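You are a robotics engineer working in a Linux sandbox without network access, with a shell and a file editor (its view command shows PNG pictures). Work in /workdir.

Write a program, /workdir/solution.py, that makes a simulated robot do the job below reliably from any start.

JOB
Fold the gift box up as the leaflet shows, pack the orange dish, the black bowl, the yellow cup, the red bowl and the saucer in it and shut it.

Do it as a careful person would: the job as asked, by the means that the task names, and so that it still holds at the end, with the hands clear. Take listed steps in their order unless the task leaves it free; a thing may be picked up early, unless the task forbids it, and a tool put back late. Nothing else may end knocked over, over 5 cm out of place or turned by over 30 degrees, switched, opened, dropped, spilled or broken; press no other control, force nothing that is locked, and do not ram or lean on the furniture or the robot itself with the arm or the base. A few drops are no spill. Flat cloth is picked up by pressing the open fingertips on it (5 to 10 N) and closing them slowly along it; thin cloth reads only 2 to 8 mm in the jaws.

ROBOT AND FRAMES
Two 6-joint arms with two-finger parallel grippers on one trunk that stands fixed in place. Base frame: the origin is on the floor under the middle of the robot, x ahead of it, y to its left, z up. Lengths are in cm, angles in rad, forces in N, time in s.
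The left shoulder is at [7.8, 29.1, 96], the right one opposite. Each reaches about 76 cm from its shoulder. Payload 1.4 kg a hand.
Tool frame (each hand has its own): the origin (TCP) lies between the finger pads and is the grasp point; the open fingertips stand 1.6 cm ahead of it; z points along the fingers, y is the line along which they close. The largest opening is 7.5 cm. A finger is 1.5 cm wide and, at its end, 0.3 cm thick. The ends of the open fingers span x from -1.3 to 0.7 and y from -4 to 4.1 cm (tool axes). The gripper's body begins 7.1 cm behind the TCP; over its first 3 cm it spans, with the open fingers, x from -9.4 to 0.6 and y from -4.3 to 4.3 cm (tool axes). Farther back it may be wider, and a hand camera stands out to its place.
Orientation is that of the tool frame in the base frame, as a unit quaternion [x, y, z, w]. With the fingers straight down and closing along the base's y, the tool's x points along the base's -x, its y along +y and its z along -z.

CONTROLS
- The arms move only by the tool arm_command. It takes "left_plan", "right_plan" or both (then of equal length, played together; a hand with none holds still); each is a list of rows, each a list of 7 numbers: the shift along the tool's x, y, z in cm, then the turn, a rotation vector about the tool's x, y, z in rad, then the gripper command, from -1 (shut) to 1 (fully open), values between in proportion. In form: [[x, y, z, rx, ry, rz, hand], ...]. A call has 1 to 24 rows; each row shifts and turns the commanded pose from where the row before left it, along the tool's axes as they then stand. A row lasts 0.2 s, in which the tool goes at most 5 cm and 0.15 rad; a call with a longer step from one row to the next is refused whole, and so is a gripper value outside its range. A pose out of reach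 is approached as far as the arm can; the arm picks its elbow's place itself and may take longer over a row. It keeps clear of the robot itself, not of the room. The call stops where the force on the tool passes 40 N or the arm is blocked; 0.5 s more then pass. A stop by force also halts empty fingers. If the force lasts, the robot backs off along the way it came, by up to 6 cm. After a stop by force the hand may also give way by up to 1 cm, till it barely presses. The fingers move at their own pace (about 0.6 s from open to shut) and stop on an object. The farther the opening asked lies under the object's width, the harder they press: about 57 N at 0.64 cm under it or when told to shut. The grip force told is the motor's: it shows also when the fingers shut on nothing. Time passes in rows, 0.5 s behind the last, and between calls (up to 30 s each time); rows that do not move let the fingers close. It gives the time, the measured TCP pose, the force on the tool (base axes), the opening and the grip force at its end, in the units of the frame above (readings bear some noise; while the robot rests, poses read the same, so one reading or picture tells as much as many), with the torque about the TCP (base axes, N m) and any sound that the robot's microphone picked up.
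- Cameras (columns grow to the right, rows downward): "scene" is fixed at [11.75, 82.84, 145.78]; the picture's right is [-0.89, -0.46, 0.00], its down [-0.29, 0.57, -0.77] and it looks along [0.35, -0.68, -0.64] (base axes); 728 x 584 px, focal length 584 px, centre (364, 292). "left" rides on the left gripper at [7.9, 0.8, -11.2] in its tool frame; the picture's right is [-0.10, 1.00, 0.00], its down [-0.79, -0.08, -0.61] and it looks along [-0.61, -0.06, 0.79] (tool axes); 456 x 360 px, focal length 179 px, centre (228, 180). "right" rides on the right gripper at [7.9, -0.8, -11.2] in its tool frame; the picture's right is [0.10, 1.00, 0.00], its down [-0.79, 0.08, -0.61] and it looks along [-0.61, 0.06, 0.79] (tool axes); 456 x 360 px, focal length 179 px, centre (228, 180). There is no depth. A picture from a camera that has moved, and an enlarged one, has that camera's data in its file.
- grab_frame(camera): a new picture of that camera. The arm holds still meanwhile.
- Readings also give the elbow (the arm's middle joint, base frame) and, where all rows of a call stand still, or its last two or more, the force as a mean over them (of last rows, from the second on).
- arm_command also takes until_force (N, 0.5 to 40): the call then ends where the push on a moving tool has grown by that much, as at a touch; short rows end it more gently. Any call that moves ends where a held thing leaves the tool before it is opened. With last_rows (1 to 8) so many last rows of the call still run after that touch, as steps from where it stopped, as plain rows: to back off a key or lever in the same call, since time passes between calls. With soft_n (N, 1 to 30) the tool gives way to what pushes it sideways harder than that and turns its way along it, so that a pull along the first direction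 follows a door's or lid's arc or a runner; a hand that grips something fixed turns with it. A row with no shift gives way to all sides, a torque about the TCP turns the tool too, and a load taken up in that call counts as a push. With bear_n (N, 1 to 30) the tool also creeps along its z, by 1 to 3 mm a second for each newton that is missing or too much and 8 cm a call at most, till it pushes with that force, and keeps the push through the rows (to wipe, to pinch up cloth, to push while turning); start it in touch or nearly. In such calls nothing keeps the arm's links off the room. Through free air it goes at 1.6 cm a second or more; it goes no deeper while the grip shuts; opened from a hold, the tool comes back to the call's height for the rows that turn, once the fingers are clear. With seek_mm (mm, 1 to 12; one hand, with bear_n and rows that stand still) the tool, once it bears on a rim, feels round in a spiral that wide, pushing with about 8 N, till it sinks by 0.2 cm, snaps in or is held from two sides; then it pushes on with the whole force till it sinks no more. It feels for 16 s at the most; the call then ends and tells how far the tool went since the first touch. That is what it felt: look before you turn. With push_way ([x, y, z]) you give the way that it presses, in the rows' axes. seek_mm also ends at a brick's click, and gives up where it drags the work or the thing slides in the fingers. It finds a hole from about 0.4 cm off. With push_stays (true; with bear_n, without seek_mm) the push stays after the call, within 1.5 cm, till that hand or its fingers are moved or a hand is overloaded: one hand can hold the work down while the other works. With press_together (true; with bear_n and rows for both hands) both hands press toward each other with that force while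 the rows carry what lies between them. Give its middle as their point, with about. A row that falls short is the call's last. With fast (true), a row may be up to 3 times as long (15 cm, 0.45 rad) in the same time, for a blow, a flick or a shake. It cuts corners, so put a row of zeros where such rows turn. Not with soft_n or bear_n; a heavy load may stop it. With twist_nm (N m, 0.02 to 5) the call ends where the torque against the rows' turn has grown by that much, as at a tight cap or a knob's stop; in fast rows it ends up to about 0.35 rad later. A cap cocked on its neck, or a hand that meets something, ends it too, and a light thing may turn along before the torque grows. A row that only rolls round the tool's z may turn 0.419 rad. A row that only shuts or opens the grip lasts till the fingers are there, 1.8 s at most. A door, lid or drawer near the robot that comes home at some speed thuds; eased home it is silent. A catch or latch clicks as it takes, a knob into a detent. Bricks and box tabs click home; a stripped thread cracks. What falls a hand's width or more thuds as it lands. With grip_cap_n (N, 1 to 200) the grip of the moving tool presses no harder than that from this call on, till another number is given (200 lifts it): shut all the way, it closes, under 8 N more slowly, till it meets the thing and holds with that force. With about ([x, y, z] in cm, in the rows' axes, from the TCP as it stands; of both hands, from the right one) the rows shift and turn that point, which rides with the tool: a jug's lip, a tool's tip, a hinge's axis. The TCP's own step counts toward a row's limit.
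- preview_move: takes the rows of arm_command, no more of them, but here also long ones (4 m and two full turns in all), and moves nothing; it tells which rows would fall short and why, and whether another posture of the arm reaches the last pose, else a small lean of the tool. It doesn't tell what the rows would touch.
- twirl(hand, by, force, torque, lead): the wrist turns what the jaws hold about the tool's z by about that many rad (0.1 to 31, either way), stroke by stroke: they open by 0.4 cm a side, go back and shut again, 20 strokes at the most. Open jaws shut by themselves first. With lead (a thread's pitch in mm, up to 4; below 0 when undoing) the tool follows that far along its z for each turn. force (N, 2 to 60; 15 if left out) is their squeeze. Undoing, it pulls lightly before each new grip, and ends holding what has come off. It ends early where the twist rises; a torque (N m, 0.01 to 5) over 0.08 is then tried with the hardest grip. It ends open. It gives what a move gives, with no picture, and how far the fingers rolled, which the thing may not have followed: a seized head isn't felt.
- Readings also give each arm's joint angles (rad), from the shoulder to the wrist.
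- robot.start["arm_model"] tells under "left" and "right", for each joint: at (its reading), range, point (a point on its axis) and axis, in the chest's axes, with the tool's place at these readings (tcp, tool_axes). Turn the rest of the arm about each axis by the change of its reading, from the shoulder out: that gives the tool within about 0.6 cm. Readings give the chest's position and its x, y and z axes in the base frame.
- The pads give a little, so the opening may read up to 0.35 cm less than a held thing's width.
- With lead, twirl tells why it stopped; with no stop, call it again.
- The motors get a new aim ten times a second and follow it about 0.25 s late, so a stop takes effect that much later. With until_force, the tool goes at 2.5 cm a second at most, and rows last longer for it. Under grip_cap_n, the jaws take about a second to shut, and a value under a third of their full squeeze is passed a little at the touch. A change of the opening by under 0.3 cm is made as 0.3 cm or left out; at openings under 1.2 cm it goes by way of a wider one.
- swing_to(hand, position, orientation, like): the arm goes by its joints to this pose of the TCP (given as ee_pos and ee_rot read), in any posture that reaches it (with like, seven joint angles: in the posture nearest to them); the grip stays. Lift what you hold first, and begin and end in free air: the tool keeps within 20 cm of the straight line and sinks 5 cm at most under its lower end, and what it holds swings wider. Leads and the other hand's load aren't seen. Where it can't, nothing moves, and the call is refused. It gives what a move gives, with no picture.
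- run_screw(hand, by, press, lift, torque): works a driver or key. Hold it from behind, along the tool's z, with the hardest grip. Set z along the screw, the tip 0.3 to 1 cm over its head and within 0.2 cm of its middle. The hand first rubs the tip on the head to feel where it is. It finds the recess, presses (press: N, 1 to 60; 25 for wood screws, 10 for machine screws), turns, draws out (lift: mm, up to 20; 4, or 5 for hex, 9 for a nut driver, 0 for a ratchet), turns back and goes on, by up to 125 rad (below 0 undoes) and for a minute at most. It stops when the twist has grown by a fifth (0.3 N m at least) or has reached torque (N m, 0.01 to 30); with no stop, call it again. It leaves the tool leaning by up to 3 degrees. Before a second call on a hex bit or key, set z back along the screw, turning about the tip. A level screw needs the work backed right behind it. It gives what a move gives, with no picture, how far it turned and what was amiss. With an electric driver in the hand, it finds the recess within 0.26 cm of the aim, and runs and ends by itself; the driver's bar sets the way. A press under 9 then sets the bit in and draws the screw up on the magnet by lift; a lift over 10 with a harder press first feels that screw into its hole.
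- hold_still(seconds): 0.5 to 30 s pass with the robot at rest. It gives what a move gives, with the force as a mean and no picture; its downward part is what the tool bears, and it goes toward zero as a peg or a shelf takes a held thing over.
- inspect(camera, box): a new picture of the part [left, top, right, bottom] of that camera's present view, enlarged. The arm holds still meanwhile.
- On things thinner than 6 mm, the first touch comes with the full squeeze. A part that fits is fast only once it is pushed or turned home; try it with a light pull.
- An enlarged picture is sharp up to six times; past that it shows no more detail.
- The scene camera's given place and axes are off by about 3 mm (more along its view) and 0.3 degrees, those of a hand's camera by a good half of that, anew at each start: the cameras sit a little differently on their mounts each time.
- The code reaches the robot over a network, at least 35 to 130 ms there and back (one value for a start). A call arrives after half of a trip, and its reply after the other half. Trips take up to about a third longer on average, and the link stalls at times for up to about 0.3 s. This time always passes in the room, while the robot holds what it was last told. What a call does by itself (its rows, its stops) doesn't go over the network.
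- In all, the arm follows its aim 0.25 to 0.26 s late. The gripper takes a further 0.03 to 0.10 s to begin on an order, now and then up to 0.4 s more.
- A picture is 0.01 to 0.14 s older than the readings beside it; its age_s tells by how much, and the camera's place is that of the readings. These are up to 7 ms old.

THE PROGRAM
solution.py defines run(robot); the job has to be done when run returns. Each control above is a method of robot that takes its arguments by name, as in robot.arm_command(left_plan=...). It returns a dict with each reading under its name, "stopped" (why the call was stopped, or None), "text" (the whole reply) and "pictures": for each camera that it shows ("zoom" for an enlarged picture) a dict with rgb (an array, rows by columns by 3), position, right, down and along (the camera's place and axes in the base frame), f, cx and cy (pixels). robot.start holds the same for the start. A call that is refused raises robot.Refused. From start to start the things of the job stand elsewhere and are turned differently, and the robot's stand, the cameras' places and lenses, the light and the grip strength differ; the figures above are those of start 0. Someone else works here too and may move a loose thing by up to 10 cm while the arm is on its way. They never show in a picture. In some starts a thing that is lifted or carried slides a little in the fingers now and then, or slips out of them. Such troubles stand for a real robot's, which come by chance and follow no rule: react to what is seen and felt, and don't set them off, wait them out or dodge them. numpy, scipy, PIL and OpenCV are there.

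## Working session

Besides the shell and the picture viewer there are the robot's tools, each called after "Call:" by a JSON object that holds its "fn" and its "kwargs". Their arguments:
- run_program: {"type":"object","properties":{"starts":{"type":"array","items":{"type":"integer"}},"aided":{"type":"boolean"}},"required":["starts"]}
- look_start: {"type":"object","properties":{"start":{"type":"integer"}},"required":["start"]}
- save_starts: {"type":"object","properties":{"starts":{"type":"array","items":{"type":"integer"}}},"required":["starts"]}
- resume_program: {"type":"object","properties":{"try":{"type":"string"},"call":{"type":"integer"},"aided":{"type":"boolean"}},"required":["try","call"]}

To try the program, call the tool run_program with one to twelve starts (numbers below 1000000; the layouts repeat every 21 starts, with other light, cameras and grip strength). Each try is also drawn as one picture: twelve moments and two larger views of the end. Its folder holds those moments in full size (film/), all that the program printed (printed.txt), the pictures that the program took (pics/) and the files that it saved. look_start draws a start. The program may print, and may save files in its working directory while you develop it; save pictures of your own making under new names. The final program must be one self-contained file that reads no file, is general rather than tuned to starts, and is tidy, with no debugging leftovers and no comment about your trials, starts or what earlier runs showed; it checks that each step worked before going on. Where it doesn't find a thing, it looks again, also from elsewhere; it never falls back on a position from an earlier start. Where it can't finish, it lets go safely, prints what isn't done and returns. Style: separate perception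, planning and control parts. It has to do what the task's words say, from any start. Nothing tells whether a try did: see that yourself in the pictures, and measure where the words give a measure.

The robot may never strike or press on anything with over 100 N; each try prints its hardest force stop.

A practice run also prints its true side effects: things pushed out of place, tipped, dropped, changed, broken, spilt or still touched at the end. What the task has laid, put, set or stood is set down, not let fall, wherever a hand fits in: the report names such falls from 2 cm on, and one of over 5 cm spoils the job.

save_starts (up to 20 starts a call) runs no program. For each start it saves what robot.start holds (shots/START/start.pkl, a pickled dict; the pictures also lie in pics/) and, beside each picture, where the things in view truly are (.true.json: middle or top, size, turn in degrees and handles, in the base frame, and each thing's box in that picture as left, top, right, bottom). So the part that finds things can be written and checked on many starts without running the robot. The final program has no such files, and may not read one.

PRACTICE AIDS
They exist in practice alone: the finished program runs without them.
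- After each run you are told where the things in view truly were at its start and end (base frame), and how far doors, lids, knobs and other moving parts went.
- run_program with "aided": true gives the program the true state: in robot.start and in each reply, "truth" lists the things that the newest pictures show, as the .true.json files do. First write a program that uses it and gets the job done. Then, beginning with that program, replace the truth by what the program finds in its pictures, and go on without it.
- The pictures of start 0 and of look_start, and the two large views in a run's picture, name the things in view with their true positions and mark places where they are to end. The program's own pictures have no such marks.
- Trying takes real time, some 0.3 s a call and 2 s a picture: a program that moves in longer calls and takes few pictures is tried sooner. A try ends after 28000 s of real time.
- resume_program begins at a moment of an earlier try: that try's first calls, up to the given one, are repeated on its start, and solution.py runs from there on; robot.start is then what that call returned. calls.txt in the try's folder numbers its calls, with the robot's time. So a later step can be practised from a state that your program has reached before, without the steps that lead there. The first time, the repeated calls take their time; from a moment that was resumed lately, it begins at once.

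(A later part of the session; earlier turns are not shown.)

```bash
cd /workdir && cp -r src src_bak11 && ls && python3 dev/c.py 089 | head -150
```

```text
__pycache__
dev
pics
runs
shots
solution.py
src
src_bak10
src_bak11
src_bak3
src_bak4
src_bak5
src_bak6
src_bak7
src_bak8
src_bak9
start0
tmp
44: Pns20 Bns64 Piw16 Pfs8 Pfs15 Pfs21 Bfs64 Ffs76 Ffs79 [the red bowl isn't where it was] Parr Parr D Ffs82 [the yellow cup isn't where it was] D D Fns78 Fns82 nfe87 ffe86 nbe85 fbe85 @267Ra:46,1,23 @280Br:37,52,12 [click, click] @301Tu:90,83,96 @330Se:89,90,89 D Pnw10 Pnw19 Bnw64 Fnw97 PFw12 D PFw20 BFw64 FFw99 D Pflap20 Bflap65 Fflap77 @491Li:~12,-1 @506Pu:~36,-0 Paco Pacb Pacy Pacr [the saucer isn't where it was] Pacs Pacs Nyc? [the yellow cup has got into the lid's wa] @626Sh:~37,~0 Nyc? @638Sh:~89,92 |end 666 t1539 wall 2031

45: Pns13 Parr D Pns17 Bns63 Piw17 D Pfs8 Pfs17 Bfs59 Ffs83 Ffs83 Fns79 nfe87 D Pary D ffe85 nbe86 fbe86 @320Ra:45,1,22 @333Br:35,59,8 [click, click] @354Tu:90,82,97 @379Se:89,90,89 D Pnw16 Bnw61 Fnw94 PFw9 PFw10 D PFw14 BFw65 FFw100 D Pflap13 Pflap24 Bflap64 Fflap76 @555Li:~11,-1 @571Pu:~37,-0 Paco Pacb Pacy Pacr Pacs Nbb? [the black bowl has got into the lid's wa] @694Sh:~38,~0 Nbb? @705Sh:~91,93 |end 732 t1635 wall 2021

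46: Pns5 Pns20 Bns64 Piw16 D Pfs8 Pfs19 Bfs63 Ffs81 Ffs82 Ffs82 Fns84 Fns86 Parr Pars D D nfe87 ffe86 nbe86 D fbe86 @319Ra:45,1,23 @334Br:31,56,11 [click, click] @357Tu:90,83,96 @384Se:89,90,90 Pnw13 Bnw61 D Fnw95 PFw11 D PFw18 BFw64 FFw96 D Pflap6 Pflap22 Bflap64 Fflap73 @581Li:~12,-1 @596Pu:~37,-0 Paco Pacb Pacy Pacr Pacs Nbb? [the black bowl has got into the lid's wa] @724Sh:~37,~-1 Nbb? @736Sh:~90,92 |end 764 t1748 wall 2186

47: Parr Pars D Pns12 [left hand SHORT: row 2 (] [a move fell short] Bns12 Pns26 Bns64 Piw9 D Pfs14 Pfs20 Bfs63 Ffs85 D Fns83 Fns86 nfe87 ffe86 nbe86 fbe86 @312Ra:44,12,17 @329Br:31,56,12 [click, click] @352Tu:90,81,98 @377Se:89,90,89 D Pnw15 Bnw59 Fnw95 PFw15 PFw16 PFw18 BFw63 FFw100 Pflap16 Bflap62 Fflap74 @526Li:~11,-1 @541Pu:~39,-0 Paco Pacb Pacy Parr Pacr Pacs Nbb? [the black bowl has got into the lid's wa] @685Sh:~38,~-1 Nbb? @695Sh:~90,93 |end 725 t1690 wall 2059

51: [STOP13 F] Pns0 Pns8 Parr D Pns21 Bns64 Piw12 Pfs7 Pfs19 Bfs64 Ffs82 Fns82 D Ffs85 Fns84 nfe85 [right hand SHORT: row 2 ] [a move fell short] ffe~-1 ffe86 nbe86 fbe86 @287Ra:43,6,26 @300Br:27,57,12 [click, click] @327Tu:90,81,98 @354Se:89,91,88 D Pnw8 Pnw8 Pnw11 D Pnw16 [STOP436 F] Bnw20 D Bnw65 Fnw98 PFw10 D PFw17 BFw64 FFw99 D Pflap3 Pflap19 Bflap65 Fflap75 @589Li:~13,-1 @606Pu:~36,-0 Paco Pacb [the yellow cup can't be seen from close ] Pacy [the yellow cup isn't where it was] Pacy! D Pacy Pacr Pacs Nyc? [the yellow cup has got into the lid's wa] @765Sh:36,~0 Nyc? @774Sh:~87,92 |end 803 t1788 wall 2242

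53: Pns5 D Pns23 Bns64 Piw14 D Pfs17 Bfs64 Ffs85 Fns84 Fns86 nfe85 D D ffe86 nbe84 Parr D fbe86 @278Ra:46,1,23 @293Br:32,58,10 [click, click] @318Tu:90,85,94 @344Se:89,92,87 D Pnw8 Pnw18 Bnw64 Fnw98 PFw13 BFw63 FFw87 FFw98 D Pflap18 Bflap65 Fflap77 @507Li:~12,-1 @523Pu:~36,-1 Paco [the black bowl isn't in the hand] Drab! Drab Pacb [the yellow cup can't be seen from close ] Pacy [the yellow cup isn't where it was] Pacy D Pacy Pacr Dras Pacs Nod? [the orange dish has got into the lid's w] @725Sh:36,~-1 Nod? @738Sh:~90,92 |end 767 t1724 wall 2107

54: D Pns15 Bns64 Piw16 Pfs8 Pfs8 Pfs10 Pfs16 Bfs63 Ffs84 Fns82 Fns85 nfe87 ffe85 nbe86 fbe85(b77) fbe87 @244Ra:44,4,22 @258Br:36,57,9 [click, click] @279Tu:90,84,95 @308Se:89,91,88 D Pnw18 Bnw63 Fnw99 PFw11 PFw12 D PFw22 BFw37 BFw64 FFw97 D Pflap18 Bflap64 Fflap75 @478Li:~13,-1 @494Pu:~36,-0 Paco Pacb Pacy Pacr Pacs Nbb? [the black bowl has got into the lid's wa] @615Sh:~37,~-1 Nbb? @625Sh:~87,92 |end 654 t1526 wall 1904

55: D Pns14 Bns51 Piw17 Pfs7 Pfs9 Pfs13 D Pfs21 Bfs64 Ffs82 Ffs85 Fns82 Fns86 Parr D nfe86 ffe86 nbe86 fbe85 @289Ra:45,5,24 @302Br:29,58,9 [click, click] @325Tu:90,81,98 @349Se:89,90,89 D Pnw23 Bnw64 Fnw99 PFw22 BFw65 FFw98 D Pflap20 Bflap65 Fflap75 @483Li:~13,-1 @499Pu:38,-0 Paco Pacb [the yellow cup isn't in the hand] Dray! [the yellow cup isn't in the hand] Dray! Dray Pacy Pacr Pacs Nbb? [the black bowl has got into the lid's wa] @726Sh:38,~0 Nbb? @736Sh:~86,93 |end 764 t1716 wall 2230

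56: Pns17 Bns64 Piw16 D Pfs13 D Pfs19 Bfs63 Ffs81 Ffs87 Fns83 Fns89 Pars D nfe86 ffe85(b93) nbe85 fbe86 @235Ra:37,1(b27),26(b3) @249Br:33,58,10 [click, click] @271Tu:90,82,97 @297Se:89,91,88 D Pnw21 Bnw63 Fnw98 PFw18 BFw64 FFw99 D Pflap13 Pflap19 Bflap65 Fflap77 @442Li:~12,-1 @457Pu:~37,-0 Paco Pacb Pacy [the box isn't as expected] Pacr! Pacr Pacs Nyc? [the yellow cup has got into the lid's wa] @612Sh:32,~1 Nyc? @628Sh:~90,92 |end 656 t1515 wall 1997

57: Pns5 Pns16 Bns59 Piw12 D D Pfs15 Bfs64 Ffs83 Ffs83 Fns82 Fns82 nfe86 Pars D D D ffe86 D nbe86 fbe86 @284Ra:47,1,24 @304Br:34,55,10 [click, click] @325Tu:90,81,98 @350Se:89,91,88 D Pnw5 Pnw20 Bnw64 Fnw100 PFw9 D PFw21 BFw65 FFw99 D Pflap19 Bflap64 Fflap73 @560Li:~13,-1 @577Pu:38,-0 Paco Drab Pacb Pacy Pacr Pacs Nod? [the orange dish has got into the lid's w] @722Sh:~38,~1 Nod? [the orange dish has got into the lid's w] @737Sh:~38,~1 Nod? @750Sh:~89,94 |end 778 t1823 wall 2207

59: Pns4 Pns19 Bns64 Piw16 Parb D Pfs8 Pfs19 Bfs63 Ffs82 Ffs82 Ffs88 Fns82 Fns82 Pars D D nfe86 ffe86 nbe86 fbe86 @291Ra:48,1,23 @305Br:30,56,10 [click, click] @329Tu:90,82,97 @356Se:89,90,90 D Pnw7 Pnw19 Bnw64 Fnw99 PFw18 BFw64 FFw96 Pflap16 Bflap61 Fflap80 D @513Li:13,-1 @534Pu:~36,-0 Paco Pacb Pacy Pacr Pacs Nyc? [the yellow cup has got into the lid's wa] @664Sh:~38,~-1 Nyc? @676Sh:~91,92 |end 704 t1577 wall 2028

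60: Pns4 D Pns20 Bns64 Piw16 D Pfs8 Pfs18 Bfs64 Ffs82 Fns80 Ffs82 Fns84 nfe88 D ffe86 nbe86 fbe19 fbe83 @266Ra:48,1,26 @280Br:27,56,14 [click, click] @304Tu:90,81,98 @329Se:89,91,88 D Pnw3 Pnw22 Bnw61 Fnw94 PFw6 PFw18 BFw65 FFw99 D Pflap18 Bflap64 Fflap74 @483Li:~11,1 @499Pu:~38,2 Paco Pacb Dray Pacy Pacr Pacs Nbb? [the black bowl has got into the lid's wa] @644Sh:~38,~2 [the red bowl has got into the lid's way] Nbb? Nbb? @658Sh:~89,92 |end 688 t1531 wall 1931
```

```bash
cd /workdir && cat src/a_head.py src/b_models.py
```

```text
"""Fold a mailer box from its flat blank, pack five dishes in it and shut it.

Parts: models (arm, hand, box), perception, planning, control and the job itself.
Lengths are in cm, forces in N and angles in rad unless a name or a comment says degrees.
"""
import contextlib
import copy
import itertools
import math
from collections import Counter

import cv2
import numpy as np
from scipy.ndimage import uniform_filter
from scipy.spatial import ConvexHull, cKDTree
from scipy.spatial.transform import Rotation

TABLE = 74.0
UP = np.array([0.0, 0.0, 1.0])
HANDS = {"left": 1.0, "right": -1.0}
OTHER = {"left": "right", "right": "left"}
DEG = math.pi / 180
SQUARE = math.pi / 2


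class Failed(Exception):
    """The job can't be finished."""


class Setback(Exception):
    """A step has gone wrong and has to be planned anew."""


class Changed(Setback):
    """Things aren't as the plan took them to be."""


def vec(*values):
    return np.array(values, float)


def unit(v):
    v = np.asarray(v, float)
    return v / np.linalg.norm(v)


def turn(rotvec):
    """Rotation matrix of a rotation vector."""
    return cv2.Rodrigues(np.asarray(rotvec, float))[0]


def rotvec_of(matrix):
    return Rotation.from_matrix(matrix).as_rotvec()


def rx(a):
    return turn((a, 0, 0))


def ry(a):
    return turn((0, a, 0))


def rz(a):
    return turn((0, 0, a))


def axes(z, x):
    """Orientation with the given z axis and its x axis as near to x as can be."""
    z = unit(z)
    x = unit(np.asarray(x, float) - np.dot(x, z) * z)
    return np.stack([x, np.cross(z, x), z], 1)


def dot(a, b):
    return (a * b).sum(-1)


def steps(first, last, step):
    """Evenly spaced values after first, up to last, at most a step apart."""
    return np.linspace(first, last, math.ceil(abs(last - first) / step + 1e-6) + 1)[1:]


def wrap(a):
    return (a + math.pi) % (2 * math.pi) - math.pi


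# ======================================================================================
# Models: the arm and the hand
# ======================================================================================

JOINT_LOW = vec(-2.583, -1.536, 0.39, -1.536, 0.035, -2.059)
JOINT_HIGH = vec(3.019, 2.059, 3.054, 1.536, 3.107, 2.059)
JOINT_STIFFNESS = vec(80, 80, 80, 10, 10, 10)               # N m / rad
JOINT_SLACK = vec(4.0, 17.0, 6.0, 11.0, 8.5, 5.0) / 1000    # lag that friction causes
UPPER_ARM = 26.4
FOREARM = math.hypot(24.5, 6.0)
FOREARM_KINK = math.atan2(6.0, 24.5)
WRIST_LINK = 7.4
WRIST_TO_TCP = vec(4.4, 0, 16.63)
FULL_OPENING = 7.5
TIP = vec(0.15, 0, 1.6)                                     # between the fingertips, tool frame
CAMERA_PLACE = vec(7.9, 0, -11.2)
CLEAR_SIGHT = vec(-0.38, 0, 0.92)                           # from the camera, past the fingertips


def arm_base(hand):
    return vec(6, 30 * HANDS[hand], 96)


def arm_plane(heading):
    """The outward and the sideways direction of an arm."""
    cos, sin = np.cos(heading), np.sin(heading)
    return np.stack([cos, sin, 0 * cos], -1), np.stack([-sin, cos, 0 * cos], -1)


def arm_chain(hand, q):
    """TCP, tool orientation, and the shoulder, elbow and two wrist points, of one or many postures."""
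    s = HANDS[hand]
    out, side = arm_plane(-s * q[..., 0])

    def ahead(pitch):
        return np.cos(pitch)[..., None] * out - np.sin(pitch)[..., None] * UP

    forearm = q[..., 1] + q[..., 2] - SQUARE
    hand_pitch = forearm + q[..., 3]
    shoulder = arm_base(hand) + 2 * out
    elbow = shoulder + UPPER_ARM * ahead(q[..., 1] - SQUARE)
    pitch = elbow + FOREARM * ahead(forearm - FOREARM_KINK)
    wrist = pitch + WRIST_LINK * ahead(hand_pitch)
    yaw, roll = s * (q[..., 4:5] - SQUARE), -s * q[..., 5:6]
    z = np.cos(yaw) * ahead(hand_pitch) + np.sin(yaw) * side
    y = (np.cos(roll) * (np.cos(yaw) * side - np.sin(yaw) * ahead(hand_pitch))
         + np.sin(roll) * ahead(hand_pitch - SQUARE))
    rot = np.stack([np.cross(y, z), y, z], -1)
    return wrist + rot @ WRIST_TO_TCP, rot, (shoulder, elbow, pitch, wrist)


def forward(hand, q):
    return arm_chain(hand, q)[:2]


def inverse(hand, tcp, rot):
    """Joint angles for one or many tool poses; NaN beyond the arm's length."""
    s = HANDS[hand]
    d = tcp - rot @ WRIST_TO_TCP - arm_base(hand)
    heading = np.arctan2(d[..., 1], d[..., 0])
    out, side = arm_plane(heading)
    y, z = rot[..., 1], rot[..., 2]
    pitch = wrap(np.arctan2(-z[..., 2], dot(z, out)) - SQUARE) + SQUARE
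    yaw = np.arcsin(np.clip(dot(z, side), -1, 1))
    cos, sin = np.cos(pitch), np.sin(pitch)
    roll = np.arctan2(dot(y, out) * sin + y[..., 2] * cos,
                      dot(y, side) * np.cos(yaw) + (y[..., 2] * sin - dot(y, out) * cos) * np.sin(yaw))
    far, up = dot(d, out) - 2 - WRIST_LINK * cos, d[..., 2] + WRIST_LINK * sin
    c = (far ** 2 + up ** 2 - UPPER_ARM ** 2 - FOREARM ** 2) / (2 * UPPER_ARM * FOREARM)
    bend = np.arccos(np.where(np.abs(c) <= 1, c, np.nan))
    q2 = np.arctan2(far, up) - np.arctan2(FOREARM * np.sin(bend), UPPER_ARM + FOREARM * c)
    q3 = bend + FOREARM_KINK
    return np.stack([-s * heading, q2, q3, pitch - (q2 + q3 - SQUARE), SQUARE + s * yaw, -s * roll], -1)


def nearest_posture(hand, tcp, rot):
    """Joint angles for a tool pose; where elbow or wrist are at their end, the hand leans back about its fingertips."""
    exact, tip = inverse(hand, tcp, rot), tcp + rot @ TIP
    for lean in np.arange(0, 0.35, 0.015):
        leaning = turn(-lean * arm_plane(-HANDS[hand] * exact[0])[1]) @ rot
        q = inverse(hand, tip - leaning @ TIP, leaning)
        if q[2] > JOINT_LOW[2] + 0.04 and q[3] < JOINT_HIGH[3] - 0.04:
            return q
    return exact


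def joint_margin(q):
    """Distance of the nearest joint from its limit; negative when the pose is out of reach."""
    return np.nan_to_num(np.minimum(q - JOINT_LOW, JOINT_HIGH - q).min(-1), nan=-1.0)


def jacobian(hand, q, point):
    """Velocity of a point riding on the tool (cm) and the tool's spin, per joint (6 x 6)."""
    s = HANDS[hand]
    _, rot, (shoulder, elbow, pitch, wrist) = arm_chain(hand, q)
    side = arm_plane(-s * q[..., 0])[1]
    across = np.cross(wrist - pitch, side) / WRIST_LINK
    spin = np.stack([0 * side - s * UP, side, side, side, s * across, -s * rot[..., 2]], -2)
    at = np.stack([0 * side + arm_base(hand), shoulder, elbow, pitch, wrist, wrist], -2)
    return np.concatenate([np.cross(spin, point[..., None, :] - at), spin], -1).swapaxes(-1, -2)


def give(hand, q, point, force, moment):
    """How far the soft joints have to be commanded beyond q to exert a load (moment in N cm)."""
    load = np.concatenate([force, moment], -1)
    return dot(jacobian(hand, q, point).swapaxes(-1, -2), load[..., None, :]) / 100 / JOINT_STIFFNESS


def overreach(hand, q, lag):
    """How far a command lies from the tool, as a share of the most that isn't taken for a blocked arm."""
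    (tcp, rot), (aim, aim_rot) = forward(hand, q), forward(hand, q + lag)
    turned = np.arccos(np.clip((dot(rot, aim_rot).sum(-1) - 1) / 2, -1, 1))
    return np.maximum(np.linalg.norm(aim - tcp, axis=-1) / 10.5, turned / 0.34)


def corners(xs, ys, zs):
    return np.array([(x, y, z) for x in xs for y in ys for z in zs], float)


def hand_hulls(opening):
    """The hand as convex point sets in its tool frame: two fingers of four parts, body and camera."""
    sections = [(1.6, -0.4, 0.25), (-1.0, -3.0, 1.0), (-3.4, -5.6, 2.1), (-5.0, -9.6, 2.6),
                (-7.1, -9.6, 2.2)]              # along a finger: z, least x, thickness
    hulls = []
    for side in (-1, 1):
        rings = [corners((x, 0.7), (side * opening / 2, side * (opening / 2 + t)), (z,))
                 for z, x, t in sections]
        hulls += [np.vstack(pair) for pair in zip(rings, rings[1:])]
    hulls.append(corners((-9.4, 0.7), (-4.4, 4.4), (-7.1, -10.1)))
    hulls.append(np.array([(3.0 * math.cos(a) - 4.4, 3.0 * math.sin(a), z)
                           for a in np.arange(8) * math.pi / 4 for z in (-10, -20)]))
    hulls.append(corners((-1.5, 7.0), (-1.5, 1.5), (-12.2, -13.8)))
    hulls.append(corners((6.6, 10.0), (-2.2, 2.2), (-10.3, -13.8)))
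    return hulls


def lowest_tip(tcp, rot, opening):
    return tcp[2] + (np.vstack(hand_hulls(opening)[:8:4]) @ rot[2]).min()


def wrist_motor(hand, q, pitch, wrist):
    """The far end of the motor that stands out from the wrist."""
    return wrist + np.cross(wrist - pitch, arm_plane(-HANDS[hand] * q[..., 0])[1])


def link_hulls(hand, q):
    """Upper arm, forearm, wrist and its motor as convex point sets in the base frame."""
    joints = arm_chain(hand, q)[2]
    joints += (wrist_motor(hand, q, *joints[2:]),)
    ball = np.vstack([np.eye(3), -np.eye(3), corners((-1, 1), (-1, 1), (-1, 1)) * 0.6])
    return [np.vstack([a + ball * radius, b + ball * radius])
            for a, b, radius in zip(joints, joints[1:], (6.5, 6.5, 4.5, 3.4))]


HAND_BALLS = np.array([(0, 0, 0.3, 1.3), (-1.8, 0, -2.6, 2.6), (-2, 2, -7.6, 3.4), (-2, -2, -7.6, 3.4),
                       (-7, 2, -7.6, 3.4), (-7, -2, -7.6, 3.4), (-4.4, 0, -12, 3.4), (-4.4, 0, -17, 3.8),
                       (3, 0, -13, 1.9), (8.3, 0, -12, 2.8)])


def arm_balls(hand, q, opening=0.0):
    """Centres and radii of balls that stand for the arm in one or many postures."""
    tcp, rot, (shoulder, elbow, pitch, wrist) = arm_chain(hand, q)
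    spread = vec(0, opening / 2, 0, 0)
    balls = np.vstack([HAND_BALLS[:2] - spread, HAND_BALLS[:2] + spread, HAND_BALLS[2:]])
    motor = wrist_motor(hand, q, pitch, wrist)
    centres = [tcp + rot @ ball[:3] for ball in balls] + [motor, (motor + wrist) / 2, wrist, pitch]
    centres += [pitch + k / 4 * (elbow - pitch) for k in (1, 2, 3, 4)]
    centres += [elbow + k / 3 * (shoulder - elbow) for k in (1, 2)]
    return np.stack(centres, -2), np.concatenate([balls[:, 3], [3, 3.2, 4.2, 4.5, 5, 5.5, 6, 6.5, 6.5, 6.5]])


# ======================================================================================
# Models: the box
# ======================================================================================
# Box frame: origin on the table under the middle of the floor, y toward the lid, z up.
# "Near" panels lie at negative x, "far" ones at positive x.  A crease reads 0 when flat.

CARD = 0.3
TABLE_FRICTION = 0.4
CREASE_STRENGTH = 1.2           # N cm for each cm of a crease that yields
CREASE_YIELD = 13 * DEG         # a crease keeps nothing of a fold up to this angle
CREASE_KEEPS = 0.655            # and about this share of what goes beyond it
SIDE_LIMIT = 142 * DEG          # the sides fold no farther


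class Panel:
    def __init__(self, name, parent, hinge, outward, outline):
        self.name, self.parent = name, parent
        self.hinge = vec(*hinge, 0)
        self.outward = vec(*outward, 0)
        self.axis = np.cross(self.outward, UP)
        self.outline = np.array(outline, float)
        self.length = float(((self.outline - hinge) @ outward).max())
        self.strength = CREASE_STRENGTH * np.ptp((self.outline - hinge) @ self.axis[:2])


def mirrored(half):
    return half + [(-x, y) for x, y in half[::-1]]


def blank_panels():
    """The panels of the blank as it lies flat, parents first."""
    panels = [
        Panel("floor", None, (0, 0), (0, 1), mirrored([(8.15, -8.67), (8.15, 8.66)])),
        Panel("front wall", "floor", (0, -8.67), (0, -1), mirrored([(8.33, -8.67), (8.33, -13.77)])),
        Panel("wall top", "front wall", (0, -13.77), (0, -1), mirrored([(7.9, -13.77), (7.9, -14.45)])),
        Panel("inner wall", "wall top", (0, -14.45), (0, -1),
              mirrored([(7.9, -14.45), (7.6, -19.33), (6.25, -19.33), (6.1, -19.65), (2.9, -19.65),
                        (2.75, -19.33)])),
        Panel("back wall", "floor", (0, 8.66), (0, 1), mirrored([(8.17, 8.66), (8.17, 13.74)])),
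        Panel("lid", "back wall", (0, 13.74), (0, 1), mirrored([(7.7, 13.74), (7.7, 30.05)])),
        Panel("flap", "lid", (0, 30.05), (0, 1), mirrored([(7.25, 30.05), (6.05, 34.3)])),
    ]
    for side, s in (("near", -1), ("far", 1)):
        for name, parent, hinge, outward, outline in (
                ("side", "floor", (8.15, 0), (1, 0),
                 [(8.15, -8.32), (13.27, -8.32), (13.27, 8.32), (8.15, 8.32)]),
                ("front ear", side + " side", (10.8, -8.32), (0, -1),
                 [(8.48, -8.32), (13.07, -8.32), (13.07, -12.35), (12.1, -14.3), (8.48, -14.3)]),
                ("back ear", side + " side", (10.8, 8.32), (0, 1),
                 [(8.48, 8.32), (13.07, 8.32), (13.07, 12.2), (12.1, 14.1), (8.48, 14.1)]),
                ("wing", "lid", (7.7, 22), (1, 0),
                 [(7.7, 29.38), (12.0, 27.75), (12.0, 19.1), (11.1, 17.3), (10.3, 16.05),
                  (9.44, 15.1), (8.6, 14.6), (7.7, 14.44)])):
            panels.append(Panel(f"{side} {name}", parent, (s * hinge[0], hinge[1]),
                                (s * outward[0], outward[1]), [(s * x, y) for x, y in outline]))
    return {p.name: p for p in panels}


PANELS = blank_panels()
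NAMES = list(PANELS)
SLOTS = [[(s * x, y) for x, y in ((2.67, -7.8), (6.34, -7.8), (6.34, -8.25), (2.67, -8.25))]
         for s in (-1, 1)]


FRONT, LID = ["front wall", "wall top", "inner wall"], ["back wall", "lid"]       # creases that turn together


def chain_of(name):
    return next((chain for chain in (FRONT, LID) if name in chain), [name])


def creases_of(name):
    return ["wall top", "inner wall"] if name == "inner wall" else [name]


def kept_angle(peak):
    """The angle that a panel springs back to from its farthest fold."""
    return CREASE_KEEPS * max(0.0, peak - CREASE_YIELD)


def crease_moment(name, angle, rest):
    """What it takes to hold a panel at an angle, when it lay at rest at another."""
    return PANELS[name].strength * min(1.0, (angle - rest) / (rest / CREASE_KEEPS + CREASE_YIELD - rest))


class Box:
    """Where the box stands, how far each crease is folded, whether the tabs are home and what lies where in it."""

    def __init__(self, x, y, yaw, angles=None, locked=False, contents=()):
        self.x, self.y, self.yaw = x, y, yaw
        self.angles = dict(angles or dict.fromkeys(NAMES[1:], 0.0))
        self.locked, self.contents = locked, dict(contents)

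    @property
    def place(self):
        return vec(self.x, self.y, self.yaw)

    def copy(self, **changes):
        box = self.placed(*self.place)
        box.angles.update(changes)
        return box

    def fold(self, name):
        """A panel's angle; the inner wall's is taken over both creases at the top of the front wall."""
        return sum(self.angles[crease] for crease in creases_of(name))

    def folded(self, name, angle):
        return self.copy(**dict.fromkeys(creases_of(name), angle / len(creases_of(name))))

    def without(self, dish):
        box = self.copy()
        del box.contents[dish]
        return box

    def in_lids_way(self):
        """The packed dishes that the flap or a wing would come down on."""
        return [name for name, (x, y, _) in self.contents.items() if max(abs(x) - 0.2, -y) + DISHES[name].radius > 7.15]

    def placed(self, x, y, yaw):
        return Box(x, y, yaw, self.angles, self.locked, self.contents)

    @property
    def rot(self):
        return rz(self.yaw)

    def point(self, local):
        return vec(self.x, self.y, TABLE) + self.rot @ np.asarray(local, float)

    def local(self, point):
        return (np.asarray(point, float) - vec(self.x, self.y, TABLE)) @ self.rot

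    def frames(self):
        """Per panel (R, t), taking points of the flat blank's middle plane to the base frame."""
        frames = {"floor": (self.rot, vec(self.x, self.y, TABLE + CARD / 2))}
        for name in NAMES[1:]:
            panel = PANELS[name]
            rot, shift = frames[panel.parent]
            own = turn(panel.axis * self.angles[name])
            frames[name] = (rot @ own, shift + rot @ (panel.hinge - own @ panel.hinge))
        return frames

    def hinge(self, name):
        """A crease's middle, its axis, and the outward and upward ways of its panel at angle 0."""
        panel = PANELS[name]
        rot, shift = self.frames()[panel.parent]
        return rot @ panel.hinge + shift, rot @ panel.axis, rot @ panel.outward, rot[:, 2]


def inside(outline, points):
    """Which of the 2-d points lie in the polygon."""
    a, b = outline[None], np.roll(outline, -1, 0)[None]
    x, y = points[:, :1], points[:, 1:2]
    spans = (a[..., 1] > y) != (b[..., 1] > y)
    cross = a[..., 0] + (y - a[..., 1]) * (b[..., 0] - a[..., 0]) / (b[..., 1] - a[..., 1] + 1e-12)
    return (spans & (x < cross)).sum(1) % 2 == 1


def card_samples(spacing=1.1):
    """Points all over the flat blank, with the index of the panel that each lies on."""
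    rows = []
    for k, panel in enumerate(PANELS.values()):
        low, high = panel.outline.min(0), panel.outline.max(0)
        grid = np.array(list(itertools.product(np.arange(low[0] + 0.6, high[0], spacing),
                                               np.arange(low[1] + 0.6, high[1], spacing))))
        rim = [a + (b - a) * part for a, b in zip(panel.outline, np.roll(panel.outline, -1, 0))
               for part in steps(0, 1, 0.7 / np.linalg.norm(b - a))]
        rows += [(k, x, y, 0) for x, y in (*grid[inside(panel.outline, grid)], *rim)]
    rows = np.array(rows)
    return rows[:, 0].astype(int), rows[:, 1:]


CARD_PANEL, CARD_POINT = card_samples()


def card_points(box):
    frames = box.frames()
    rots, shifts = (np.array([frames[name][k] for name in NAMES]) for k in (0, 1))
    return np.einsum("nij,nj->ni", rots[CARD_PANEL], CARD_POINT) + shifts[CARD_PANEL]


# ======================================================================================
# Models: the dishes and the leaflet
# ======================================================================================

class Dish:
    """A round dish.  Its colour is log(R / G), log(B / G) and the log of its brightness over the table's."""

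    def __init__(self, name, diameter, height, foot, colour, spread):
        self.name, self.radius, self.height = name, diameter / 2, height
        self.colour, self.spread = vec(*colour), vec(*spread)
        self.flare = math.atan2((diameter - foot) / 2, height)
        circle = arm_plane(np.arange(20) * math.pi / 10)[0]
        self.points = np.vstack([circle * self.radius + height * UP, circle * foot / 2,
                                 circle * (0.3 * diameter + 0.2 * foot) + height / 2 * UP])


DISHES = {dish.name: dish for dish in (
    Dish("orange dish", 5.0, 1.9, 3.2, (0.57, -0.5, -0.2), (0.14, 0.14, 0.35)),
    Dish("black bowl", 4.4, 2.0, 2.4, (0.08, -0.08, -0.95), (0.07, 0.07, 0.4)),
    Dish("yellow cup", 4.0, 2.2, 3.5, (0.29, -0.87, -0.35), (0.1, 0.25, 0.45)),
    Dish("red bowl", 4.8, 2.0, 2.8, (0.84, -0.18, -0.45), (0.2, 0.09, 0.35)),
    Dish("saucer", 5.4, 1.6, 4.0, (0.08, -0.14, 0.46), (0.05, 0.05, 0.22)))}


class Leaflet:
    """A board that leans back on a stand."""

    WIDTH, HEIGHT, LEAN, DEPTH = 42.6, 30.0, 30 * DEG, 17.0

    def __init__(self, x, y, yaw):
        self.foot, self.rot = vec(x, y, TABLE), rz(yaw) @ ry(self.LEAN)
        sides = (-self.WIDTH / 2, self.WIDTH / 2)
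        self.hull = self.foot + np.vstack([corners((0,), sides, (0, self.HEIGHT)) @ self.rot.T,
                                           corners((self.DEPTH,), sides, (0,)) @ rz(yaw).T])

    def distance(self, points):
        local = (points - self.foot) @ self.rot
        return np.linalg.norm(local - np.clip(local, (0, -self.WIDTH / 2, 0), (self.DEPTH, self.WIDTH / 2, self.HEIGHT)),
                              axis=-1)
```

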